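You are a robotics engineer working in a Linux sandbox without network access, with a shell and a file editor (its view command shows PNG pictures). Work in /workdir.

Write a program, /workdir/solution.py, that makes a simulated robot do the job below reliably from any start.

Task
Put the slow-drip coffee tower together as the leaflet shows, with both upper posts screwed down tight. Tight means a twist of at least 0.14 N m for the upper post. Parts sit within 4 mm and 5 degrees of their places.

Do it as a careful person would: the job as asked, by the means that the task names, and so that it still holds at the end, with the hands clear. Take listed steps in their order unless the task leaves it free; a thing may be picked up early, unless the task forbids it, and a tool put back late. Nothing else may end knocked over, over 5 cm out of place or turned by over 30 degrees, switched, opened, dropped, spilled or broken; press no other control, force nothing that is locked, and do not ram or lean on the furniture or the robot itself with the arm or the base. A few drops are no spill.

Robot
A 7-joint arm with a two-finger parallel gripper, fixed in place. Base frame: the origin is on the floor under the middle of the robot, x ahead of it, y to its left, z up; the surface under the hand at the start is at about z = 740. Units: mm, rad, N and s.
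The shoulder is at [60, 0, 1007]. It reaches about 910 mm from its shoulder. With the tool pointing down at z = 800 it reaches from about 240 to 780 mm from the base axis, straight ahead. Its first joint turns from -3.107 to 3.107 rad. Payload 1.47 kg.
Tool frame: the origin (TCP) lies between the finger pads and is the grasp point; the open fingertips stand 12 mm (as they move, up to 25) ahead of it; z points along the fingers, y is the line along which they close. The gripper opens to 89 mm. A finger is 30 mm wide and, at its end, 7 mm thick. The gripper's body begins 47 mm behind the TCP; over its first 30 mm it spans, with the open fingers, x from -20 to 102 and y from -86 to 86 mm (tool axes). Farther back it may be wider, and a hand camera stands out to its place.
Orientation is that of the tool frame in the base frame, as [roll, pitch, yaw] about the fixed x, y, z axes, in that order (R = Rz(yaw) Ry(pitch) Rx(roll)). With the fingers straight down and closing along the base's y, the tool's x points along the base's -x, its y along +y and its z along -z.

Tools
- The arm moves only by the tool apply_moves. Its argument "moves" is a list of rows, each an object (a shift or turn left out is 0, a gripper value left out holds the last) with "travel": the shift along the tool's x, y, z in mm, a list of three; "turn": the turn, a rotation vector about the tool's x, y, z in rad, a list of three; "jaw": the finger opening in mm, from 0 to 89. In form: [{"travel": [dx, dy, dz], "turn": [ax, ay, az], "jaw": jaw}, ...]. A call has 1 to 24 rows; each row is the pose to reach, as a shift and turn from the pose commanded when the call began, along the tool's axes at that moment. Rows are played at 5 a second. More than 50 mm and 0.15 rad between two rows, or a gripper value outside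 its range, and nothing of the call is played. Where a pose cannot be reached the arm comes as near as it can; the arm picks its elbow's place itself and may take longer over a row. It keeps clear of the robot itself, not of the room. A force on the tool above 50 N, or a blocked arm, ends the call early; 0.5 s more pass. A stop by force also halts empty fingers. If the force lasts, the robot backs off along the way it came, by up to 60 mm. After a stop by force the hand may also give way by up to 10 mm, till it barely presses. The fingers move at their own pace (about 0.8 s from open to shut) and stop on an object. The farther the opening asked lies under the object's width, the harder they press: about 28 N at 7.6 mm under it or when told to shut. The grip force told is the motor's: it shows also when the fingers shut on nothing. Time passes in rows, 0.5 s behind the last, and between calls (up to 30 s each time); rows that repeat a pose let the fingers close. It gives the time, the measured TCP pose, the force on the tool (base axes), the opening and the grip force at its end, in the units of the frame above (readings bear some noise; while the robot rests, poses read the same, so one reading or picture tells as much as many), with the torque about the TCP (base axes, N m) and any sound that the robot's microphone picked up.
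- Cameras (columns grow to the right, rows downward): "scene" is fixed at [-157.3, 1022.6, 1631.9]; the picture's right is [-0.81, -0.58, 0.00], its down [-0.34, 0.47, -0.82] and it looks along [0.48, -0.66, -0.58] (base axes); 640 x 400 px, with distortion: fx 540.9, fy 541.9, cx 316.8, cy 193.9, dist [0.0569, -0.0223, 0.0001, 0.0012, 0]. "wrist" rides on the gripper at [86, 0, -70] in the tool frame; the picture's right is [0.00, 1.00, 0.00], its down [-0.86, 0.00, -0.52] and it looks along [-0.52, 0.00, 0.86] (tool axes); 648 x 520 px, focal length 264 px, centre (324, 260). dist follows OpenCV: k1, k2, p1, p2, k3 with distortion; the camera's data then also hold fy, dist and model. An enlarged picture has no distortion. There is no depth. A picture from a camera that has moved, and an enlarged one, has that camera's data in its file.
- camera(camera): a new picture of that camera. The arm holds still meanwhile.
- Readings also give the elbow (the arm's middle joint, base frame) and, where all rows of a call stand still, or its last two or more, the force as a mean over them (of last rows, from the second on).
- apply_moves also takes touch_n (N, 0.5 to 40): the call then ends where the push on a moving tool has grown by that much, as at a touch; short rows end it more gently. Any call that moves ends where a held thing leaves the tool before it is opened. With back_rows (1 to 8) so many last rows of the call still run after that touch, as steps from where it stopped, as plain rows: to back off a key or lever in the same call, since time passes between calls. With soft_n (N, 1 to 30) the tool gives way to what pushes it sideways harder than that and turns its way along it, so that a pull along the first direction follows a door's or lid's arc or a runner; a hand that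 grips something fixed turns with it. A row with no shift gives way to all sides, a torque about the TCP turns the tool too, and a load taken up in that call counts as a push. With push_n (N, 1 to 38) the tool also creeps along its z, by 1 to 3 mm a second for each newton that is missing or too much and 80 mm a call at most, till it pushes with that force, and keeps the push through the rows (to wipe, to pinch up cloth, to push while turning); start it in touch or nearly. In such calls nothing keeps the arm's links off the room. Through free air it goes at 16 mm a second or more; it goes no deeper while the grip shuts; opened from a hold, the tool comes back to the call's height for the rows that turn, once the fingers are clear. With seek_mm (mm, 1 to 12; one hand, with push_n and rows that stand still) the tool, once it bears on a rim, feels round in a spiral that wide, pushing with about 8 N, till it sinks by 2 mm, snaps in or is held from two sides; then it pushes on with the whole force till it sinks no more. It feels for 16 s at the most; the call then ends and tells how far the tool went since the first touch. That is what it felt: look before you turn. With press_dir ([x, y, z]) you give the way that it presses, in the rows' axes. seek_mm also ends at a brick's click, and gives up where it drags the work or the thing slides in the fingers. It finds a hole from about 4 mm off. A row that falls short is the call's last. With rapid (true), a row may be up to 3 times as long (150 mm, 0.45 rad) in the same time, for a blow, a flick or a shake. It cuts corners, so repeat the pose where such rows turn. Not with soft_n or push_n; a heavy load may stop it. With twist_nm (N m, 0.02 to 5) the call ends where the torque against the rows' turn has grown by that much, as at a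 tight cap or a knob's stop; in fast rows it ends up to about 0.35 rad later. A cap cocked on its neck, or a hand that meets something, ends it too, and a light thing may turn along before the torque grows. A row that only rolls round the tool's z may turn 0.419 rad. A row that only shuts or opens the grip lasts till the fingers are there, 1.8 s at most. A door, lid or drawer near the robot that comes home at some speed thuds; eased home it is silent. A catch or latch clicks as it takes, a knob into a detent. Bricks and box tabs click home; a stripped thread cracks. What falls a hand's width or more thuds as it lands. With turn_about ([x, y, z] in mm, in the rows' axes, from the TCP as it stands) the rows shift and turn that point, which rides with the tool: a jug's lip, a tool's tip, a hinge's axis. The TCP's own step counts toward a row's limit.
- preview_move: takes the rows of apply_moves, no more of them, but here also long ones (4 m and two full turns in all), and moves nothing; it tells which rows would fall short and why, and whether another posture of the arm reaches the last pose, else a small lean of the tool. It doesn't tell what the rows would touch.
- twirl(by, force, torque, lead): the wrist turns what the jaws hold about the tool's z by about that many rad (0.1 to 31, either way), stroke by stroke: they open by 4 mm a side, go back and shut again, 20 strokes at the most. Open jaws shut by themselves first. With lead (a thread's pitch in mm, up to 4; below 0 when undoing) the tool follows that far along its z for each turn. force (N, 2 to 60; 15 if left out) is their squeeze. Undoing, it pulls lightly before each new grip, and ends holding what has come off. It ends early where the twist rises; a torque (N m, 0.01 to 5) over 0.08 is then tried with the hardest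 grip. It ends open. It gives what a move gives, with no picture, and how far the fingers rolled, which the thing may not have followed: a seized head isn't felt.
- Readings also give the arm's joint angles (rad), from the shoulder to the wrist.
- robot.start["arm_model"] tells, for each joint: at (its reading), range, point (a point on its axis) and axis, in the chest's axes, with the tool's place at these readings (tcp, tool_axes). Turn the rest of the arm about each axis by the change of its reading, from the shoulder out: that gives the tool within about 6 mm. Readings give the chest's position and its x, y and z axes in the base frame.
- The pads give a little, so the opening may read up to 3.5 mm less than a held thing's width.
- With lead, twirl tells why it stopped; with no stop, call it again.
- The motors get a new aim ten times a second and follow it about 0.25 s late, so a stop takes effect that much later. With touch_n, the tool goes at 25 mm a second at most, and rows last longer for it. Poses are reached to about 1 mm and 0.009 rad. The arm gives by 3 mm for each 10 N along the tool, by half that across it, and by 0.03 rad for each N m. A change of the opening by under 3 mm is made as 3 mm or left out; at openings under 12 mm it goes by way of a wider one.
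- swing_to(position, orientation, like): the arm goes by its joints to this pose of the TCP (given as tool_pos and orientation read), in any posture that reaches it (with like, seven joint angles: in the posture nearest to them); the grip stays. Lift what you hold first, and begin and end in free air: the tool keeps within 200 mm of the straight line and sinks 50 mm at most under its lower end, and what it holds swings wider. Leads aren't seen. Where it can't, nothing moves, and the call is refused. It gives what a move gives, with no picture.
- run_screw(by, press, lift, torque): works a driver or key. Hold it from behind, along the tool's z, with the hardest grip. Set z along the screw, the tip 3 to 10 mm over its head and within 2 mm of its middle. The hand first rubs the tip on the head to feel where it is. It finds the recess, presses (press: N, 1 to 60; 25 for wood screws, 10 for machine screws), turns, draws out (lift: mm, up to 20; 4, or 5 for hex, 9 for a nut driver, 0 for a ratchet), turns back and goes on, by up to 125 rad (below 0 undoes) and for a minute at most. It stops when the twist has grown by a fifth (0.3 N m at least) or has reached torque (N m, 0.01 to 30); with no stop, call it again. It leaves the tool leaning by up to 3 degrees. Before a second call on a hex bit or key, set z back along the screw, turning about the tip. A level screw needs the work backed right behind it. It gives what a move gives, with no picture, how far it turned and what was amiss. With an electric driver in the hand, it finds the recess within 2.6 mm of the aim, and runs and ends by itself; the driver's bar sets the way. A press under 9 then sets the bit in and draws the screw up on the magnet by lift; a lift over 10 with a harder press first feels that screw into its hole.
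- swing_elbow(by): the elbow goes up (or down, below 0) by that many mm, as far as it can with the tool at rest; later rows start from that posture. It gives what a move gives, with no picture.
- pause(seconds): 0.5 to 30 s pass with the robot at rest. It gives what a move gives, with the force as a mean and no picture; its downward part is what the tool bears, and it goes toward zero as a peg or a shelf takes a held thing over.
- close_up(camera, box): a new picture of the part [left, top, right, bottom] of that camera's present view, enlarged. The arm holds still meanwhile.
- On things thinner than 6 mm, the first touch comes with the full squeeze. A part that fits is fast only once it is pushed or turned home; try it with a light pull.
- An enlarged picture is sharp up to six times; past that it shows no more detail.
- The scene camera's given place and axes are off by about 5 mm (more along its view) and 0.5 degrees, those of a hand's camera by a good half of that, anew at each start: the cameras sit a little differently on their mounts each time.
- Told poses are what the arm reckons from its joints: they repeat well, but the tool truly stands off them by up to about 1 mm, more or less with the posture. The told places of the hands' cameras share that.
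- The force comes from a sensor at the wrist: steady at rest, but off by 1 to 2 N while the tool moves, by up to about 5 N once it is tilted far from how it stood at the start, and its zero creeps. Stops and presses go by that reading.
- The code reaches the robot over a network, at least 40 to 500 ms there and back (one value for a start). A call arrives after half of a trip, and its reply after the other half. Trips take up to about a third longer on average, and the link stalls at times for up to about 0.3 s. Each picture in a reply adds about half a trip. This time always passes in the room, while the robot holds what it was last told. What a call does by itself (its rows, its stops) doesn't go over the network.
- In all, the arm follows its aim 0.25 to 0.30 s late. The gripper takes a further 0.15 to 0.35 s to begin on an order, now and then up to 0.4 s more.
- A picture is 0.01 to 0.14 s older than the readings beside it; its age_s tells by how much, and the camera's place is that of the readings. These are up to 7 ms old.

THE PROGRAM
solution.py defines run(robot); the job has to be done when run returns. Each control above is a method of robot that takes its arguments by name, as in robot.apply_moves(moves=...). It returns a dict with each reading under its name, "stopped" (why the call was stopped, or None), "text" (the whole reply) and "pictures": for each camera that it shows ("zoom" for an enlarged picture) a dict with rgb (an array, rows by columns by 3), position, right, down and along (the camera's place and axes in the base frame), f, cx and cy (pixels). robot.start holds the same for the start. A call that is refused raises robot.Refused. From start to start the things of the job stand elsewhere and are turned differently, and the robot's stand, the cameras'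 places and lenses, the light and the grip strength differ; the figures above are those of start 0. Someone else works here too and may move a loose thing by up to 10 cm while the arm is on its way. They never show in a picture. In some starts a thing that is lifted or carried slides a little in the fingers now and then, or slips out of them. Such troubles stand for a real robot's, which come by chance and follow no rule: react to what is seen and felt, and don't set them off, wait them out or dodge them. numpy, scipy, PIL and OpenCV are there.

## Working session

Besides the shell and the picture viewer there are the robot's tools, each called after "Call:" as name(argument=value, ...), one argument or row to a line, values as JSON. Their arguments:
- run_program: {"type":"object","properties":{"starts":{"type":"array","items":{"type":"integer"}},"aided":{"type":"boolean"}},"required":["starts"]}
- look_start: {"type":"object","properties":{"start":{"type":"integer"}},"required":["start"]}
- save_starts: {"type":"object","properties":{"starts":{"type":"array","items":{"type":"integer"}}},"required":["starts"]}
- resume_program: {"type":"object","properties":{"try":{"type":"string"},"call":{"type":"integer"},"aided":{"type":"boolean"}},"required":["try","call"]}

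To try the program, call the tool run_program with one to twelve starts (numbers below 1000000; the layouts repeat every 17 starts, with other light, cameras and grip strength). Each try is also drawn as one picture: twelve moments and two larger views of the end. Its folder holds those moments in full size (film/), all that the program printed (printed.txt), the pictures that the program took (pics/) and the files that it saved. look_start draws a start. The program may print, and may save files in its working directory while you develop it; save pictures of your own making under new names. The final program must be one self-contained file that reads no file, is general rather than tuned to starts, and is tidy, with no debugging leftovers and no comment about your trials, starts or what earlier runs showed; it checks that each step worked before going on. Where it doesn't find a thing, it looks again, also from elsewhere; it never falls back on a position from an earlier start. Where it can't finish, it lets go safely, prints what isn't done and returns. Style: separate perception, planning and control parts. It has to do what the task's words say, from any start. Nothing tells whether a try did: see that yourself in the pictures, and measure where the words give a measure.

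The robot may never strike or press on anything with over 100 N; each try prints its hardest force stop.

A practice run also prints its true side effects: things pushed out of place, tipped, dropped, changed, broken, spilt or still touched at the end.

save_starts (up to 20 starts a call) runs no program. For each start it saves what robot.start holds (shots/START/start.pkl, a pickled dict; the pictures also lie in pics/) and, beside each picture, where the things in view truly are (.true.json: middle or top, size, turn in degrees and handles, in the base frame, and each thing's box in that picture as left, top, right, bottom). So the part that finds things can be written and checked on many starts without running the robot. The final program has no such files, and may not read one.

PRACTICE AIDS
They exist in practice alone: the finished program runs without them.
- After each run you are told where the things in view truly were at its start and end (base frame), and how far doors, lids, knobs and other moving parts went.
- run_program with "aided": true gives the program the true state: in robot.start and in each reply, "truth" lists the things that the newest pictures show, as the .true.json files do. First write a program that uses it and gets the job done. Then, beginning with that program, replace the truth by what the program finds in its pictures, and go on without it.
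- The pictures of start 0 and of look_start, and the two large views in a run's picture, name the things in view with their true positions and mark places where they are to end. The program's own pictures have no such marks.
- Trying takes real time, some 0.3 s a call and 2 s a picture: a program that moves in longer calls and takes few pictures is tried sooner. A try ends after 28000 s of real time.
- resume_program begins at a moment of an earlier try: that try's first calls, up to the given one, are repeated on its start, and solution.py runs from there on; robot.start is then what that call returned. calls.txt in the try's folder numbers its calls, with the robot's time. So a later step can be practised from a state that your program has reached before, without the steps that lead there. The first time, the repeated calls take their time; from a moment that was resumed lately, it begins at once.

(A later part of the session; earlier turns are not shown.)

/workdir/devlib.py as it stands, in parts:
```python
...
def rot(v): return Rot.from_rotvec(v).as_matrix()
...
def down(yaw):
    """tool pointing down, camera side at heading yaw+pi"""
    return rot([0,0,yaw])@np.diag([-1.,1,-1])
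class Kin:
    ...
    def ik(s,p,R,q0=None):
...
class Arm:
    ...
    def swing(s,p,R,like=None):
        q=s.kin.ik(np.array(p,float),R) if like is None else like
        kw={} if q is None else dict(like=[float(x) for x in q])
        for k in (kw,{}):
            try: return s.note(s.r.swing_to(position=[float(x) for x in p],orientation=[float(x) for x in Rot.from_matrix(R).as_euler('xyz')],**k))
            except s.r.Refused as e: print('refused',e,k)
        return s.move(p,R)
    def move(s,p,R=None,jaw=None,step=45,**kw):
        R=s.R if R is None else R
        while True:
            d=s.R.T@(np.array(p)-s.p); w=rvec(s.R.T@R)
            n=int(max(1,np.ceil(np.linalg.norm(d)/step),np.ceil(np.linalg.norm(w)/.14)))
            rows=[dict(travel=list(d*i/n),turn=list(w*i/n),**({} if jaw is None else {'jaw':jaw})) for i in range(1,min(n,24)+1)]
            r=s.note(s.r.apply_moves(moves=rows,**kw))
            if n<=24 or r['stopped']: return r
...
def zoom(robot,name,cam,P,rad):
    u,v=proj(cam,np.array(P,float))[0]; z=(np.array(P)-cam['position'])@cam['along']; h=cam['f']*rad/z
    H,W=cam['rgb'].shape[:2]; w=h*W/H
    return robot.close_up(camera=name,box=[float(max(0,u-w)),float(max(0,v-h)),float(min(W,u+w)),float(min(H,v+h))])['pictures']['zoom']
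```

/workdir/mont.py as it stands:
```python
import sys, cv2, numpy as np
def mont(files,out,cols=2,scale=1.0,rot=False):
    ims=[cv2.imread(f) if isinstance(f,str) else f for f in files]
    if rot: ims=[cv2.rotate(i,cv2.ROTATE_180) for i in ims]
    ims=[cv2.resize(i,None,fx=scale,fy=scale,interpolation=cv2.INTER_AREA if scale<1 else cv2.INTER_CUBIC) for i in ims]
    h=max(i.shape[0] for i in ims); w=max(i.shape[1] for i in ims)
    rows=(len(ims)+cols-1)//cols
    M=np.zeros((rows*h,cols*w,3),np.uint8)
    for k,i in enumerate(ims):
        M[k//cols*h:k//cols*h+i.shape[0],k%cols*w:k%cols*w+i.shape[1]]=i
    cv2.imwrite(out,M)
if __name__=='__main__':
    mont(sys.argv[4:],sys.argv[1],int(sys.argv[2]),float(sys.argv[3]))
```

View /workdir/tmp/a.png

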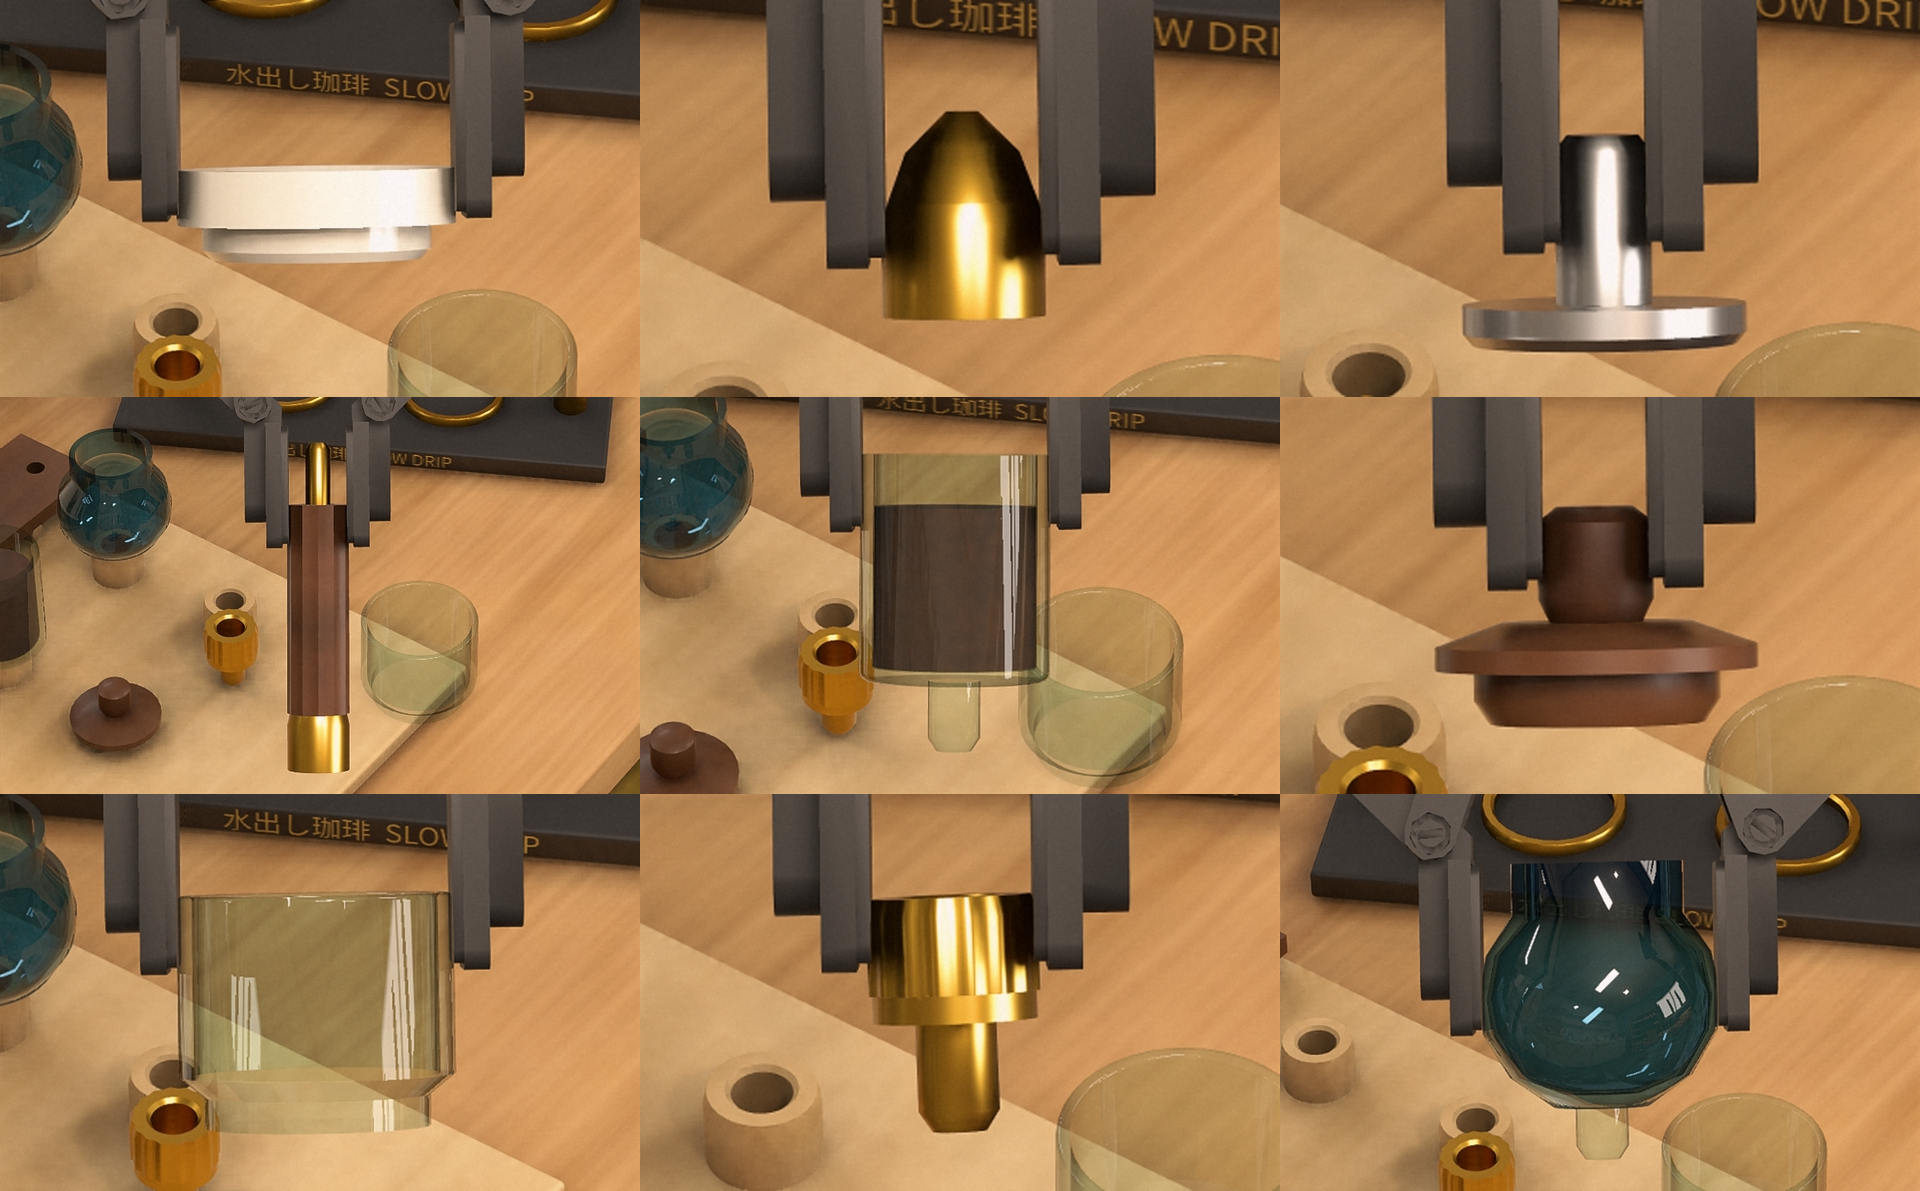

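View /workdir/tmp/b.png

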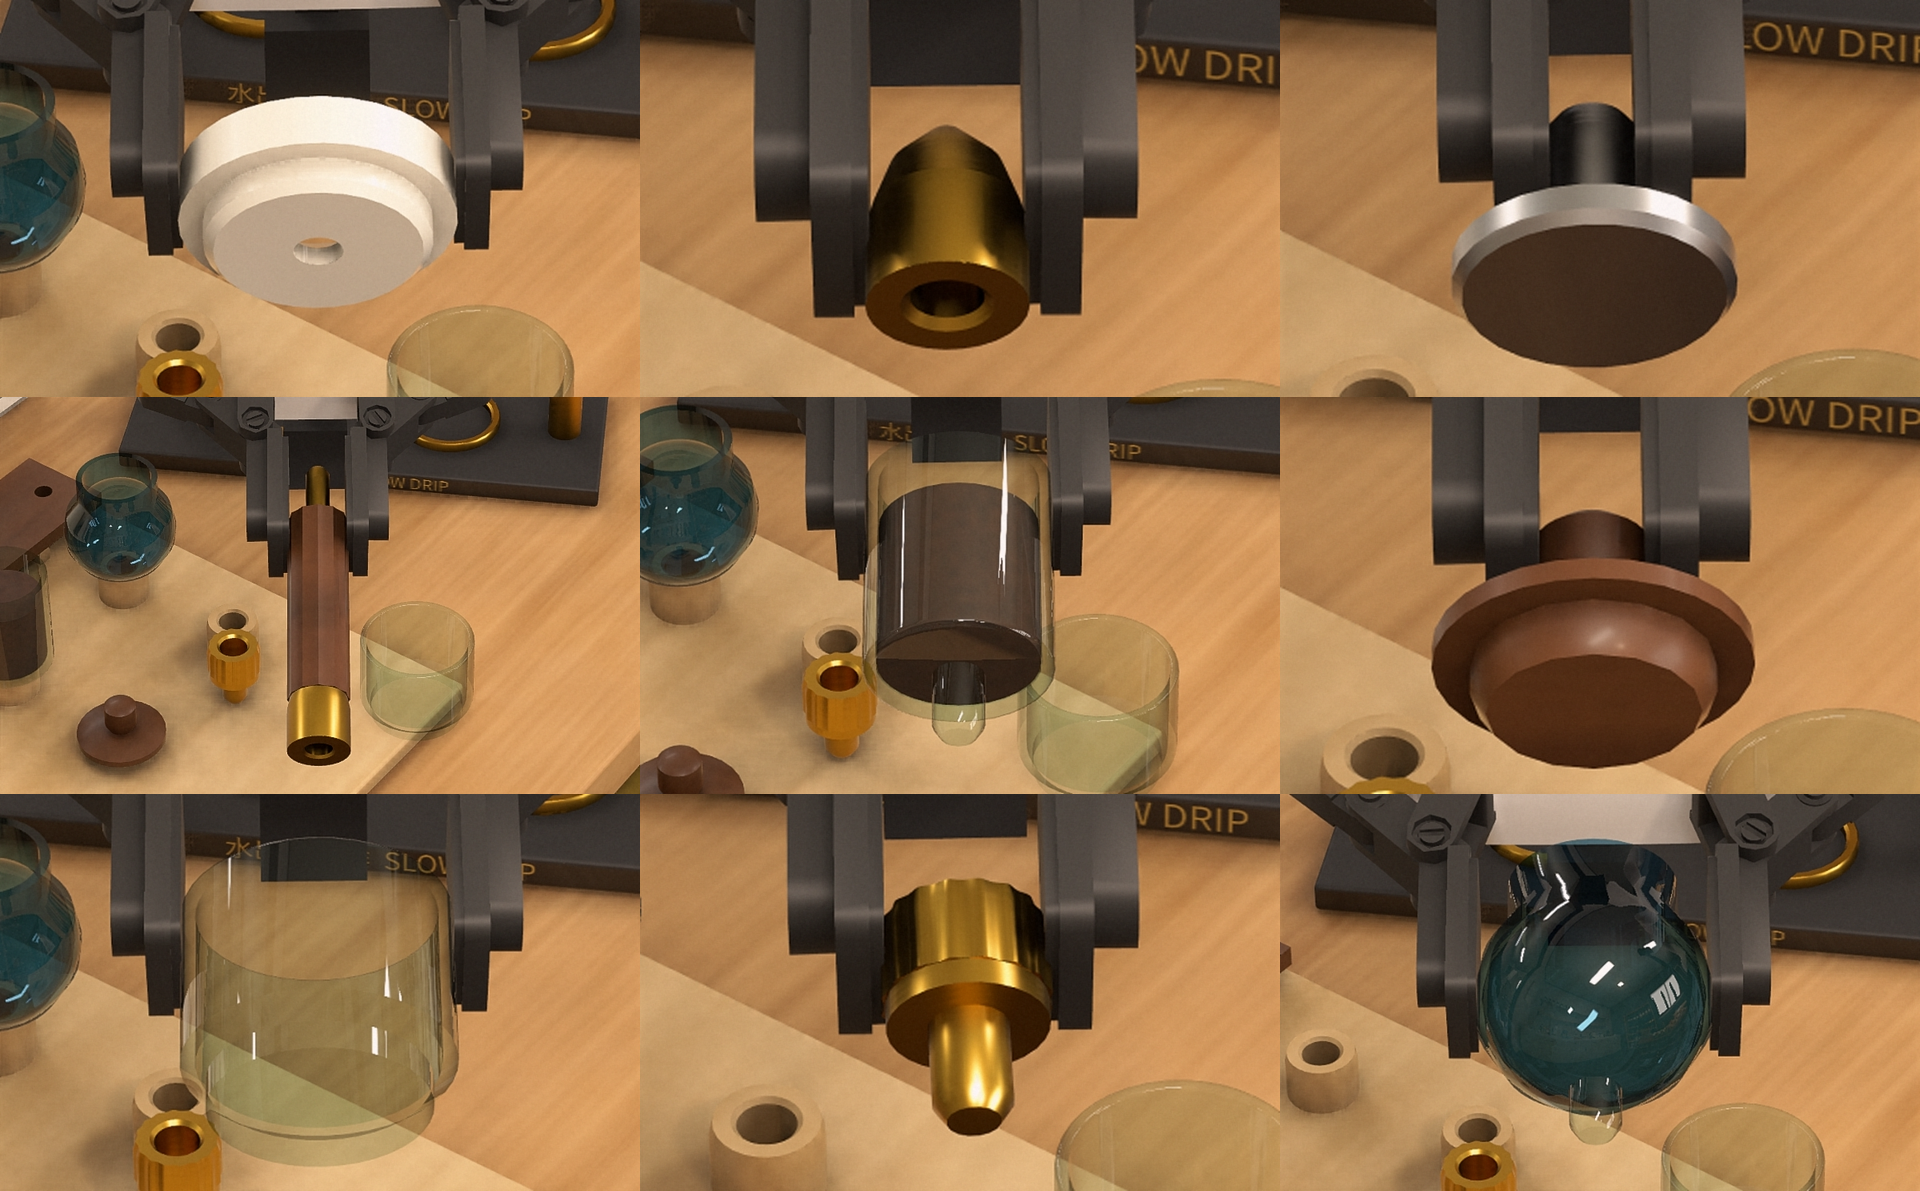

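View /workdir/tmp/c.png

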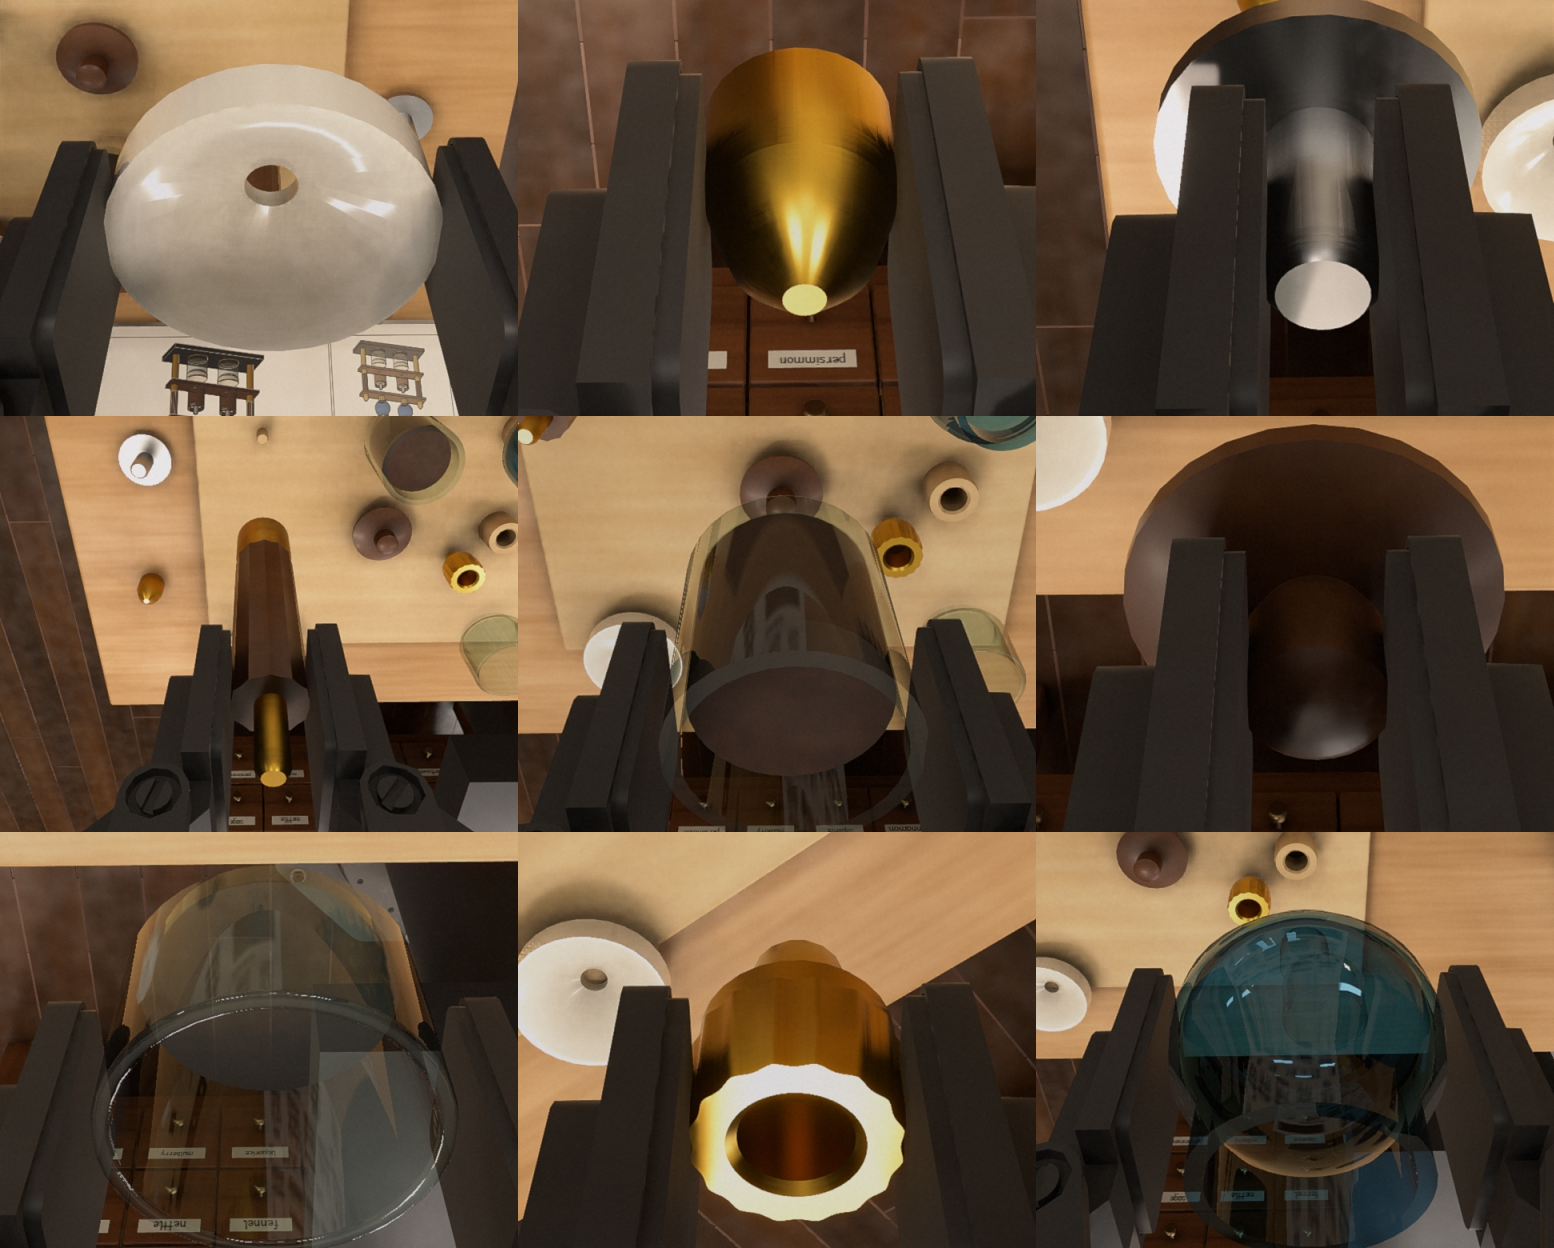

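View /workdir/tmp/d.png

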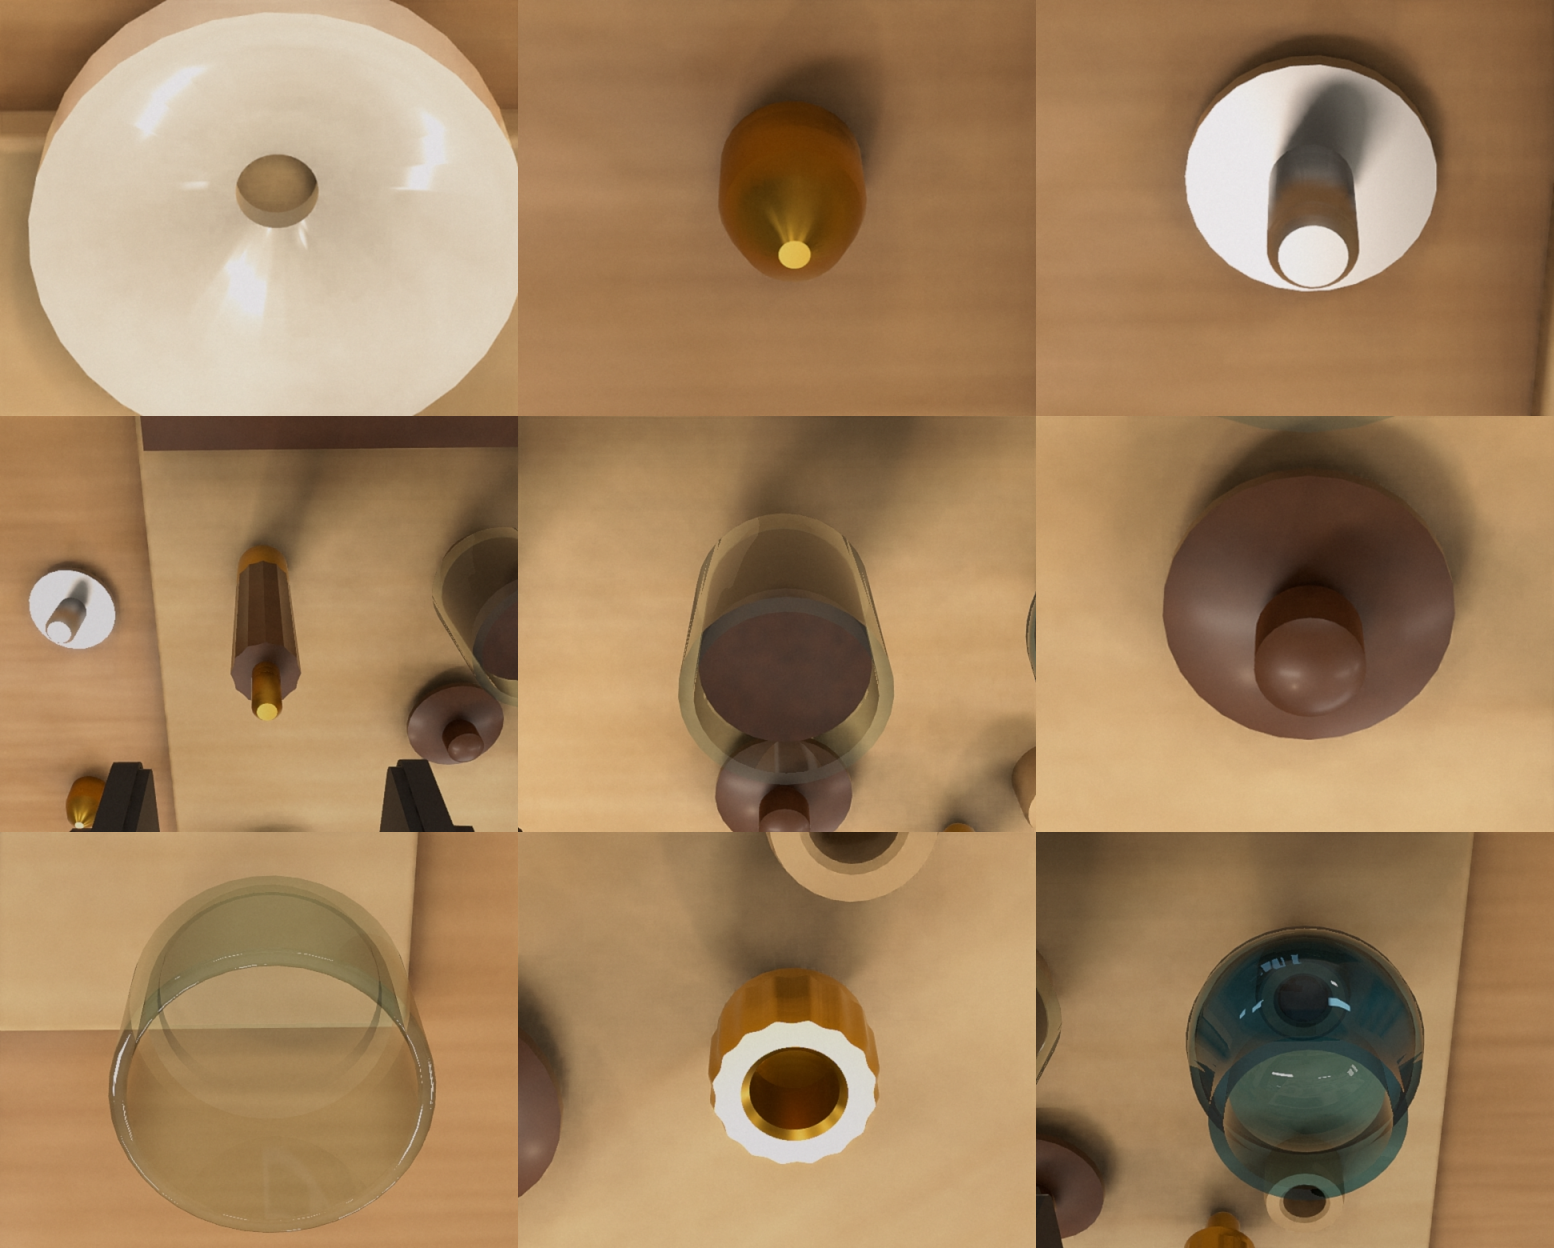

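```bash
cd /workdir
cat > exp.py <<'EOF'
import pickle
MOUNT=np.array([85.65,0,-70.35])
def run(robot):
    a=Arm(robot); V=[]
    def shot(tag,P=None,rad=None):
        c=robot.camera(camera='wrist')['pictures']['wrist']; c0=c
        c.update(p=a.p,R=a.R,opening=a.last['opening'],q=a.q); V.append((tag+'_full',c))
        if P is not None:
            c=zoom(robot,'wrist',c,P,rad); c.update(p=a.p,R=a.R,opening=a.last['opening'],q=a.q); V.append((tag,c))
    def campose(C,head,lean):
        R=down(head+np.pi)@rot([0,lean,0]); return np.array(C)-R@MOUNT,R
    T=robot.start['truth']
    for k,h in enumerate(np.radians([-15,25,65])):
        p,R=campose([60+520*np.cos(h),520*np.sin(h),1200],h,0.25)
        if k==0:
            q=np.array([h,0,0,1.5,0,1.2,0]); a.swing(p,R,a.kin.ik(p,R,q))
        else: a.move(p,R)
        print(a.q,a.p-p); shot(f'wide{k}')
    base=[t for t in T if t['name']=='tower base'][0]; B=np.array(base['centre']); B[2]=770
    sh=[t for t in T if t['name']=='tower shelf'][0]; th=np.radians(sh['yaw']+90); e=np.array([np.cos(th),np.sin(th),0]); n=np.array([-e[1],e[0],0])
    L=np.array(sh['centre'])-130*e+15*n; Rr=np.array([t['centre'] for t in T if (np.array(t['centre'])-B)@n<0]).mean(0); Rr+=e*((L-Rr)@e)
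    for side,c in (('L',L),('R',Rr)):
        c[2]=760
        for k,(de,dn,lean) in enumerate([(0,-90,0.25),(0,90,0.25),(-110,0,0.55)]):
            p,R=campose(c+de*e+dn*n+[0,0,370],th,lean); a.move(p,R); print(a.q,a.p-p); shot(f'{side}{k}',c,200)
    hb=np.arctan2(B[1],B[0]-60)
    for k,y in enumerate((-2.2,-0.75,0.75,2.2)):
        a.move(B+[0,0,220],down(hb+np.pi+y)); shot(f'cal{k}',B,135)
    for k,(y,lean,d) in enumerate(((1.2,-0.35,190),(0,0.5,190),(-1.2,-0.35,190))):
        R=down(hb+np.pi+y)@rot([0,lean,0]); a.move(B-R[:,2]*d+[0,0,20],R); print(a.q); shot(f'cal{k+4}',B,135)
    pickle.dump((V,T,{k:v for k,v in robot.start.items() if k!='pictures'}),open('views.pkl','wb'))
EOF
cat devlib.py exp.py > solution.py
```

```text
(no output)
```

Call:
run_program(
  starts=[0,1,7],
  aided=true,
)

```text
start 0: the program ran to its end; ended at 45 s after 45 calls; force stops 0; side effects: none; picture: runs/007_start0/film.png
truly, at the start (base frame, mm): tower base middle [522.0, 74.0, 793.0], turned -152.0 degrees; drip server middle [369.0, 248.0, 772.0], turned 34.0 degrees; server funnel middle [365.0, 435.0, 759.0], turned -154.0 degrees; grounds cylinder middle [537.0, 350.0, 786.0], turned -90.0 degrees; drip spreader middle [518.0, 515.0, 753.0], turned -4.0 degrees; drip valve middle [444.0, 293.0, 767.0], turned 88.0 degrees; water globe middle [537.0, 265.0, 790.0], turned -90.0 degrees; globe lid middle [467.0, 350.0, 764.0], turned -90.0 degrees; post finial middle [416.0, 524.0, 752.0], turned 2.0 degrees; tower shelf middle [610.0, 350.0, 762.0], turned -90.0 degrees; drip server middle [370.0, -129.0, 772.0], turned 178.0 degrees; server funnel middle [396.0, -221.0, 759.0], turned 73.0 degrees; grounds cylinder middle [497.0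, -412.0, 774.0], turned -32.0 degrees; drip spreader middle [414.0, -403.0, 753.0], turned -67.0 degrees; drip valve middle [428.0, -83.0, 757.0], turned -33.0 degrees; water globe middle [499.0, -94.0, 766.0], turned 63.0 degrees
truly, at the end (base frame, mm): tower base middle [522.0, 74.0, 793.0], turned -152.0 degrees; drip server middle [369.0, 248.0, 772.0], turned 34.0 degrees; server funnel middle [365.0, 435.0, 759.0], turned -154.0 degrees; grounds cylinder middle [537.0, 350.0, 786.0], turned -90.0 degrees; drip spreader middle [518.0, 515.0, 753.0], turned -4.0 degrees; drip valve middle [444.0, 293.0, 767.0], turned 88.0 degrees; water globe middle [537.0, 265.0, 790.0], turned -90.0 degrees; globe lid middle [467.0, 350.0, 764.0], turned -90.0 degrees; post finial middle [416.0, 524.0, 752.0], turned 2.0 degrees; tower shelf middle [610.0, 350.0, 762.0], turned -90.0 degrees; drip server middle [370.0, -129.0, 772.0], turned 178.0 degrees; server funnel middle [396.0, -221.0, 759.0], turned 73.0 degrees; grounds cylinder middle [497.0, -412.0, 774.0], turned -32.0 degrees; drip spreader middle [414.0, -403.0, 753.0], turned -67.0 degrees; drip valve middle [428.0, -83.0, 757.0], turned -33.0 degrees; water globe middle [499.0, -94.0, 766.0], turned 63.0 degrees
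[-0.24 -0.28 -0.02  1.99 -0.01  1.18  0.  ] [ 0.17 -0.39 -0.15]
[ 0.1  -0.29  0.29  1.99  0.1   1.18 -0.08] [-0.64  1.15 -0.45]
[ 0.39 -0.35  0.61  1.99  0.25  1.21 -0.19] [ 0.55 -0.04 -0.05]
[ 0.01 -0.32  0.64  2.15  0.05  1.04  0.62] [ 0.28  0.   -0.45]
[ 0.24  0.33  0.89  1.58 -0.5   1.27  1.23] [1.28 0.4  0.65]
[ 0.18 -0.41  0.84  2.29 -0.22  0.85  1.15] [-0.15  0.5  -0.06]
[ 0.32 -0.31 -1.    2.05 -0.12  1.07 -0.64] [ 1.38 -0.63 -0.85]
[ 0.21 -0.62 -0.5   2.39 -0.26  1.07 -0.15] [-1.02  0.27 -1.45]
[ 0.01 -1.03 -0.75  2.65 -0.41  0.89 -0.42] [-0.35  0.47  0.04]
[ 0.12  0.25  0.33  1.72 -0.36  1.41 -0.81]
[-0.   -0.64  0.19  2.82  0.24  0.46 -0.17]
[-0.3   0.24  0.23  1.74  0.24  1.38  0.9 ]

start 1: the program ran to its end; ended at 56 s after 45 calls; force stops 0; side effects: none; picture: runs/007_start1/film.png
truly, at the start (base frame, mm): tower base middle [411.0, 456.0, 793.0], turned 42.0 degrees; drip server middle [52.0, 479.0, 762.0], turned -136.0 degrees; server funnel middle [-83.0, 655.0, 749.0], turned 11.0 degrees; grounds cylinder middle [167.0, 663.0, 786.0], turned -45.0 degrees; drip spreader middle [34.0, 590.0, 763.0], turned -3.0 degrees; drip valve middle [143.0, 554.0, 767.0], turned -89.0 degrees; water globe middle [227.0, 603.0, 790.0], turned -45.0 degrees; globe lid middle [-49.0, 576.0, 754.0], turned 124.0 degrees; post finial middle [12.0, 725.0, 749.0], turned -2.0 degrees; tower shelf middle [219.0, 714.0, 762.0], turned -45.0 degrees; drip server middle [433.0, 200.0, 772.0], turned -45.0 degrees; server funnel middle [493.0, 139.0, 759.0], turned -45.0 degrees; grounds cylinder middle [626.0, 39.0, 774.0], turned -77.0 degrees; drip spreader middle [577.0, 94.0, 763.0], turned -128.0 degrees; drip valve middle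 [402.0, 251.0, 757.0], turned -153.0 degrees; water globe middle [532.0, 299.0, 790.0], turned -45.0 degrees
truly, at the end (base frame, mm): tower base middle [411.0, 456.0, 793.0], turned 42.0 degrees; drip server middle [52.0, 479.0, 762.0], turned -136.0 degrees; server funnel middle [-83.0, 655.0, 749.0], turned 11.0 degrees; grounds cylinder middle [167.0, 663.0, 786.0], turned -45.0 degrees; drip spreader middle [34.0, 590.0, 763.0], turned -3.0 degrees; drip valve middle [143.0, 554.0, 767.0], turned -89.0 degrees; water globe middle [227.0, 603.0, 790.0], turned -45.0 degrees; globe lid middle [-49.0, 576.0, 754.0], turned 124.0 degrees; post finial middle [12.0, 725.0, 749.0], turned -2.0 degrees; tower shelf middle [219.0, 714.0, 762.0], turned -45.0 degrees; drip server middle [433.0, 200.0, 772.0], turned -45.0 degrees; server funnel middle [493.0, 139.0, 759.0], turned -45.0 degrees; grounds cylinder middle [626.0, 39.0, 774.0], turned -77.0 degrees; drip spreader middle [577.0, 94.0, 763.0], turned -128.0 degrees; drip valve middle [402.0, 251.0, 757.0], turned -153.0 degrees; water globe middle [532.0, 299.0, 790.0], turned -45.0 degrees
[-0.21 -0.28 -0.05  1.99 -0.01  1.18  0.01] [0.07 0.01 0.55]
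[ 0.07 -0.3   0.31  2.    0.1   1.18 -0.08] [-0.04  0.15 -1.25]
[ 0.41 -0.35  0.59  1.98  0.24  1.21 -0.19] [ 1.55 -0.04  1.55]
[ 0.36  0.02  1.15  1.88 -0.21  1.07  0.8 ] [-1.34 -0.17 -0.05]
[ 1.18  0.68  0.93  1.14 -0.76  1.47  1.22] [ 0.24 -0.45 -0.85]
[ 0.64 -0.08  1.15  2.05 -0.5   0.88  1.29] [-0.06  0.33  0.64]
[ 0.69 -0.07 -0.55  1.96  0.13  1.04 -0.71] [-1.63 -0.38 -0.85]
[ 0.77 -0.34 -0.24  2.23 -0.02  0.99 -0.23] [1.65 0.34 0.35]
[ 0.69 -0.7  -0.51  2.6  -0.05  0.7  -0.55] [ 0.05 -0.08 -0.06]
[ 0.74  0.75  0.69  1.09 -0.69  1.7  -0.77]
[ 0.2  -0.28  0.74  2.49  0.43  0.38 -0.31]
[ 0.31  0.75  0.67  1.11 -0.11  1.55  1.16]

start 7: the program ran to its end; ended at 57 s after 45 calls; force stops 0; side effects: none; picture: runs/007_start7/film.png
truly, at the start (base frame, mm): tower base middle [452.0, 143.0, 793.0], turned -28.0 degrees; drip server middle [291.0, 319.0, 768.0], turned -133.0 degrees; server funnel middle [400.0, 393.0, 759.0], turned 55.0 degrees; grounds cylinder middle [487.0, 400.0, 786.0], turned -90.0 degrees; drip spreader middle [412.0, 539.0, 760.0], turned 161.0 degrees; drip valve middle [417.0, 315.0, 769.0], turned -90.0 degrees; water globe middle [487.0, 315.0, 790.0], turned -90.0 degrees; globe lid middle [278.0, 453.0, 754.0], turned -112.0 degrees; post finial middle [357.0, 573.0, 752.0], turned -79.0 degrees; tower shelf middle [560.0, 400.0, 762.0], turned -90.0 degrees; drip server middle [316.0, -58.0, 769.0], turned -37.0 degrees; server funnel middle [347.0, -200.0, 759.0], turned -90.0 degrees; grounds cylinder middle [421.0, -170.0, 771.0], turned 76.0 degrees; drip spreader middle [351.0, -329.0, 763.0], turned 91.0 degrees; drip valve middle [391.0, -123.0, 762.0], turned 60.0 degrees; water globe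 middle [400.0, -78.0, 784.0], turned 100.0 degrees
truly, at the end (base frame, mm): tower base middle [452.0, 143.0, 793.0], turned -28.0 degrees; drip server middle [291.0, 319.0, 768.0], turned -133.0 degrees; server funnel middle [400.0, 393.0, 759.0], turned 55.0 degrees; grounds cylinder middle [487.0, 400.0, 786.0], turned -90.0 degrees; drip spreader middle [412.0, 539.0, 760.0], turned 161.0 degrees; drip valve middle [417.0, 315.0, 769.0], turned -90.0 degrees; water globe middle [487.0, 315.0, 790.0], turned -90.0 degrees; globe lid middle [278.0, 453.0, 754.0], turned -112.0 degrees; post finial middle [357.0, 573.0, 752.0], turned -79.0 degrees; tower shelf middle [560.0, 400.0, 762.0], turned -90.0 degrees; drip server middle [316.0, -58.0, 769.0], turned -37.0 degrees; server funnel middle [347.0, -200.0, 759.0], turned -90.0 degrees; grounds cylinder middle [421.0, -170.0, 771.0], turned 76.0 degrees; drip spreader middle [351.0, -329.0, 763.0], turned 91.0 degrees; drip valve middle [391.0, -123.0, 762.0], turned 60.0 degrees; water globe middle [400.0, -78.0, 784.0], turned 100.0 degrees
[-0.25 -0.28 -0.01  1.99 -0.01  1.18  0.01] [0.17 0.51 0.35]
[ 0.09 -0.3   0.3   2.    0.1   1.18 -0.08] [-2.14 -0.35 -0.15]
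[ 0.42 -0.35  0.58  1.99  0.25  1.2  -0.2 ] [-0.55 -1.54  0.65]
[ 0.03 -0.35  0.77  2.13  0.07  1.09  0.77] [-0.12 -0.3   0.55]
[ 0.36  0.45  0.98  1.48 -0.63  1.37  1.4 ] [-0.02  0.3  -0.15]
[ 0.19 -0.33  0.99  2.18 -0.28  0.94  1.33] [ 0.05 -1.1  -0.66]
[ 0.32 -0.75 -0.83  2.29 -0.47  1.2  -0.29] [-1.82  0.27  4.45]
[ 0.31 -0.88 -0.41  2.54 -0.34  1.2   0.09] [-0.02  0.97 -0.55]
[ 0.02 -1.45 -0.66  2.8  -0.55  1.18 -0.2 ] [-0.45  0.07 -1.06]
[ 0.36  0.08  0.28  1.93 -0.3   1.36 -0.81]
[ 0.23 -0.91  0.14  2.96  0.21  0.58 -0.15]
[-0.12  0.08  0.2   1.93  0.26  1.35  0.85]
```

```bash
cd /workdir; ls -la runs/*/views.pkl
```

```text
-rw-r--r-- 1 agent agent 29335162 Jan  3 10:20 runs/007_start0/views.pkl
-rw-r--r-- 1 agent agent 29335162 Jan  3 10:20 runs/007_start1/views.pkl
-rw-r--r-- 1 agent agent 29335156 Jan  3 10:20 runs/007_start7/views.pkl
```

```bash
cd /workdir && python3 - <<'EOF'
import pickle
from mont import mont
V,T,S=pickle.load(open('runs/007_start7/views.pkl','rb'))
d=dict(V)
mont([d[k]['rgb'][...,::-1].copy() for k in 'wide0_full wide1_full wide2_full L0 R1 R2 cal0 cal4 cal5'.split()],'tmp/a.png',3,0.9)
EOF
```

```text
(no output)
```

View /workdir/tmp/a.png

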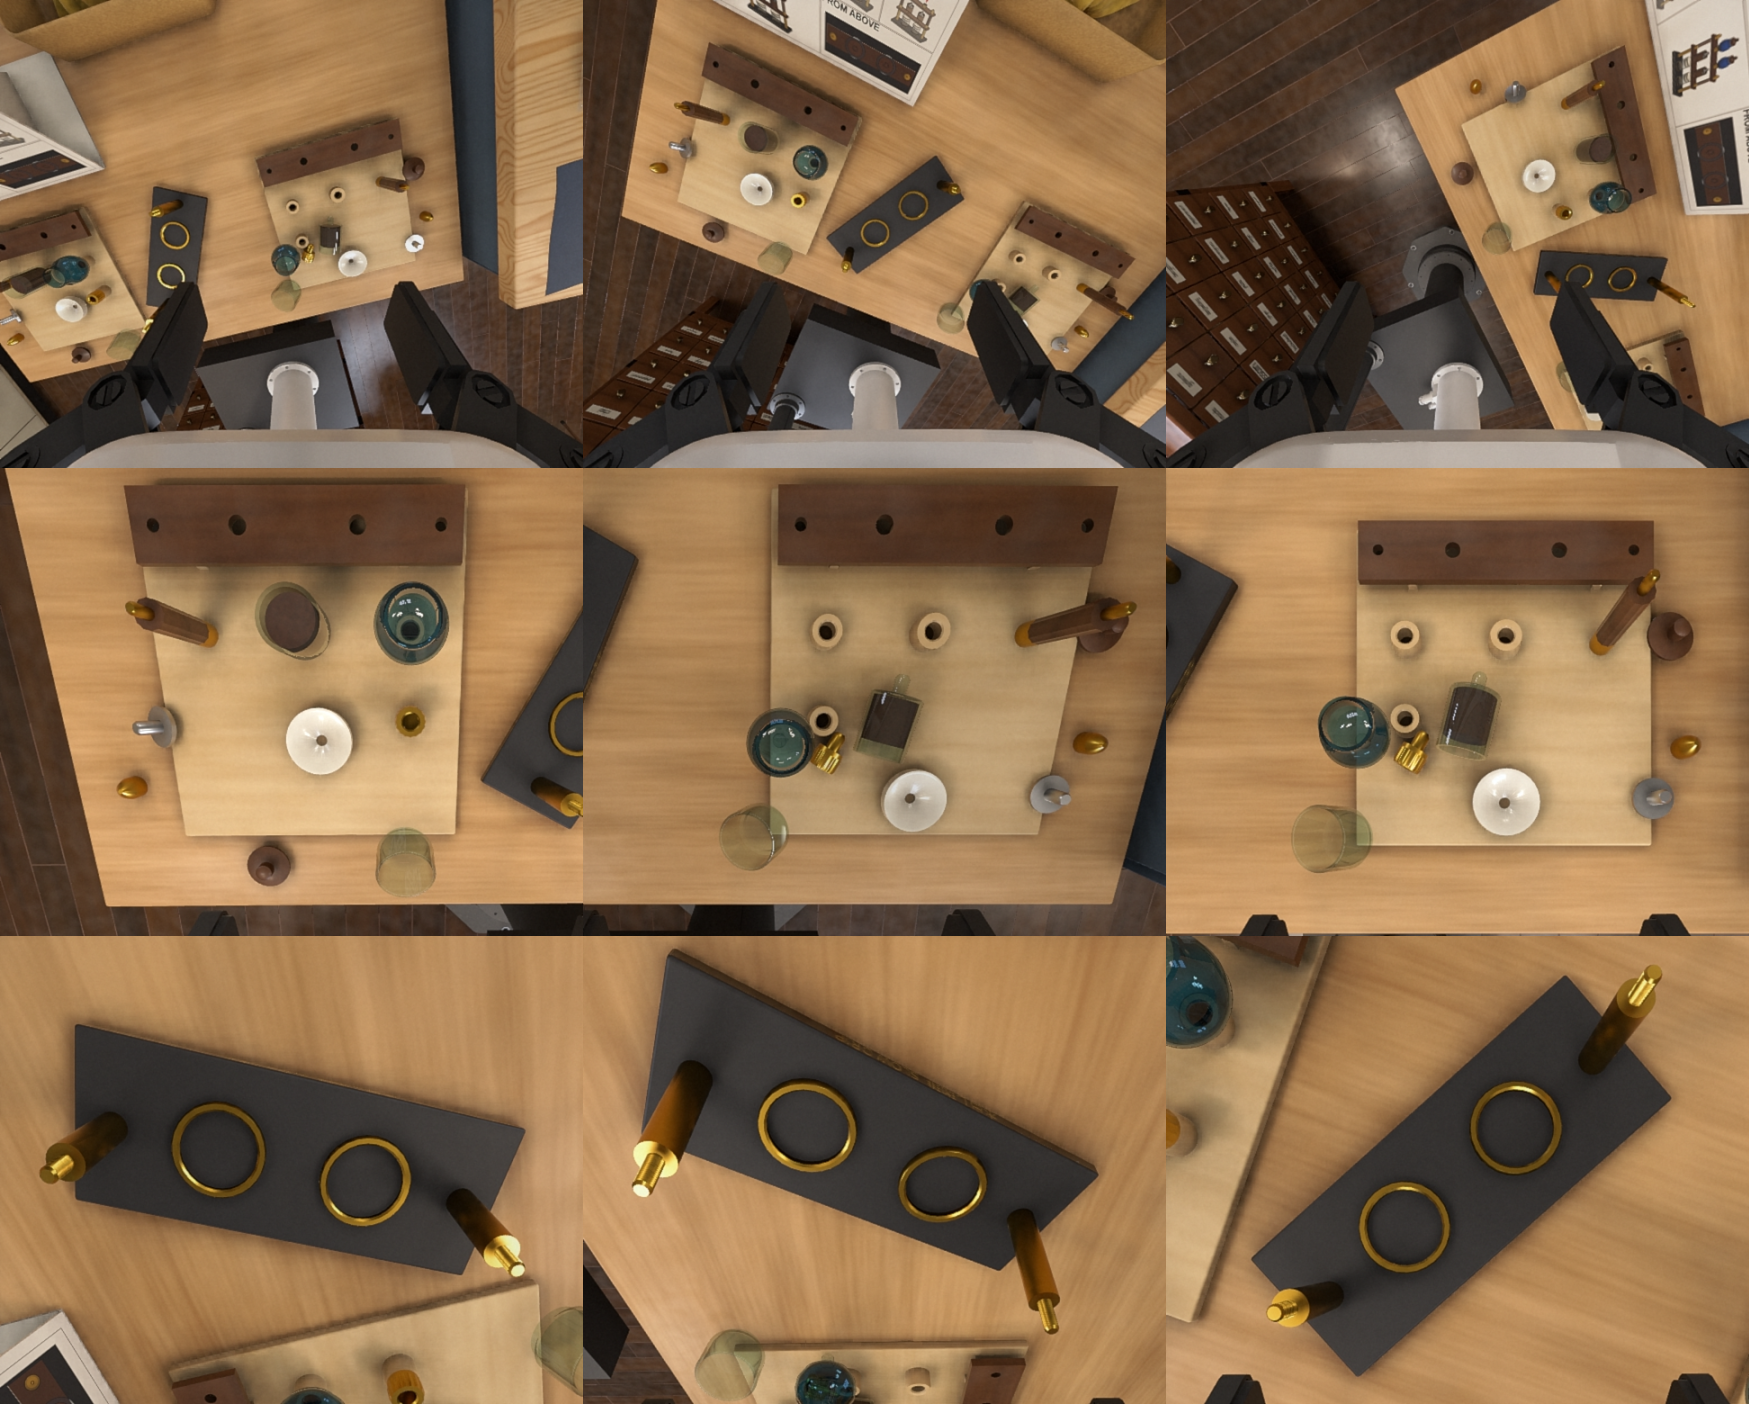

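```bash
cd /workdir && sed -i 's/print(a.q,a.p-p); //; s/print(a.q); //' exp.py && cat devlib.py exp.py > solution.py
```

```text
(no output)
```

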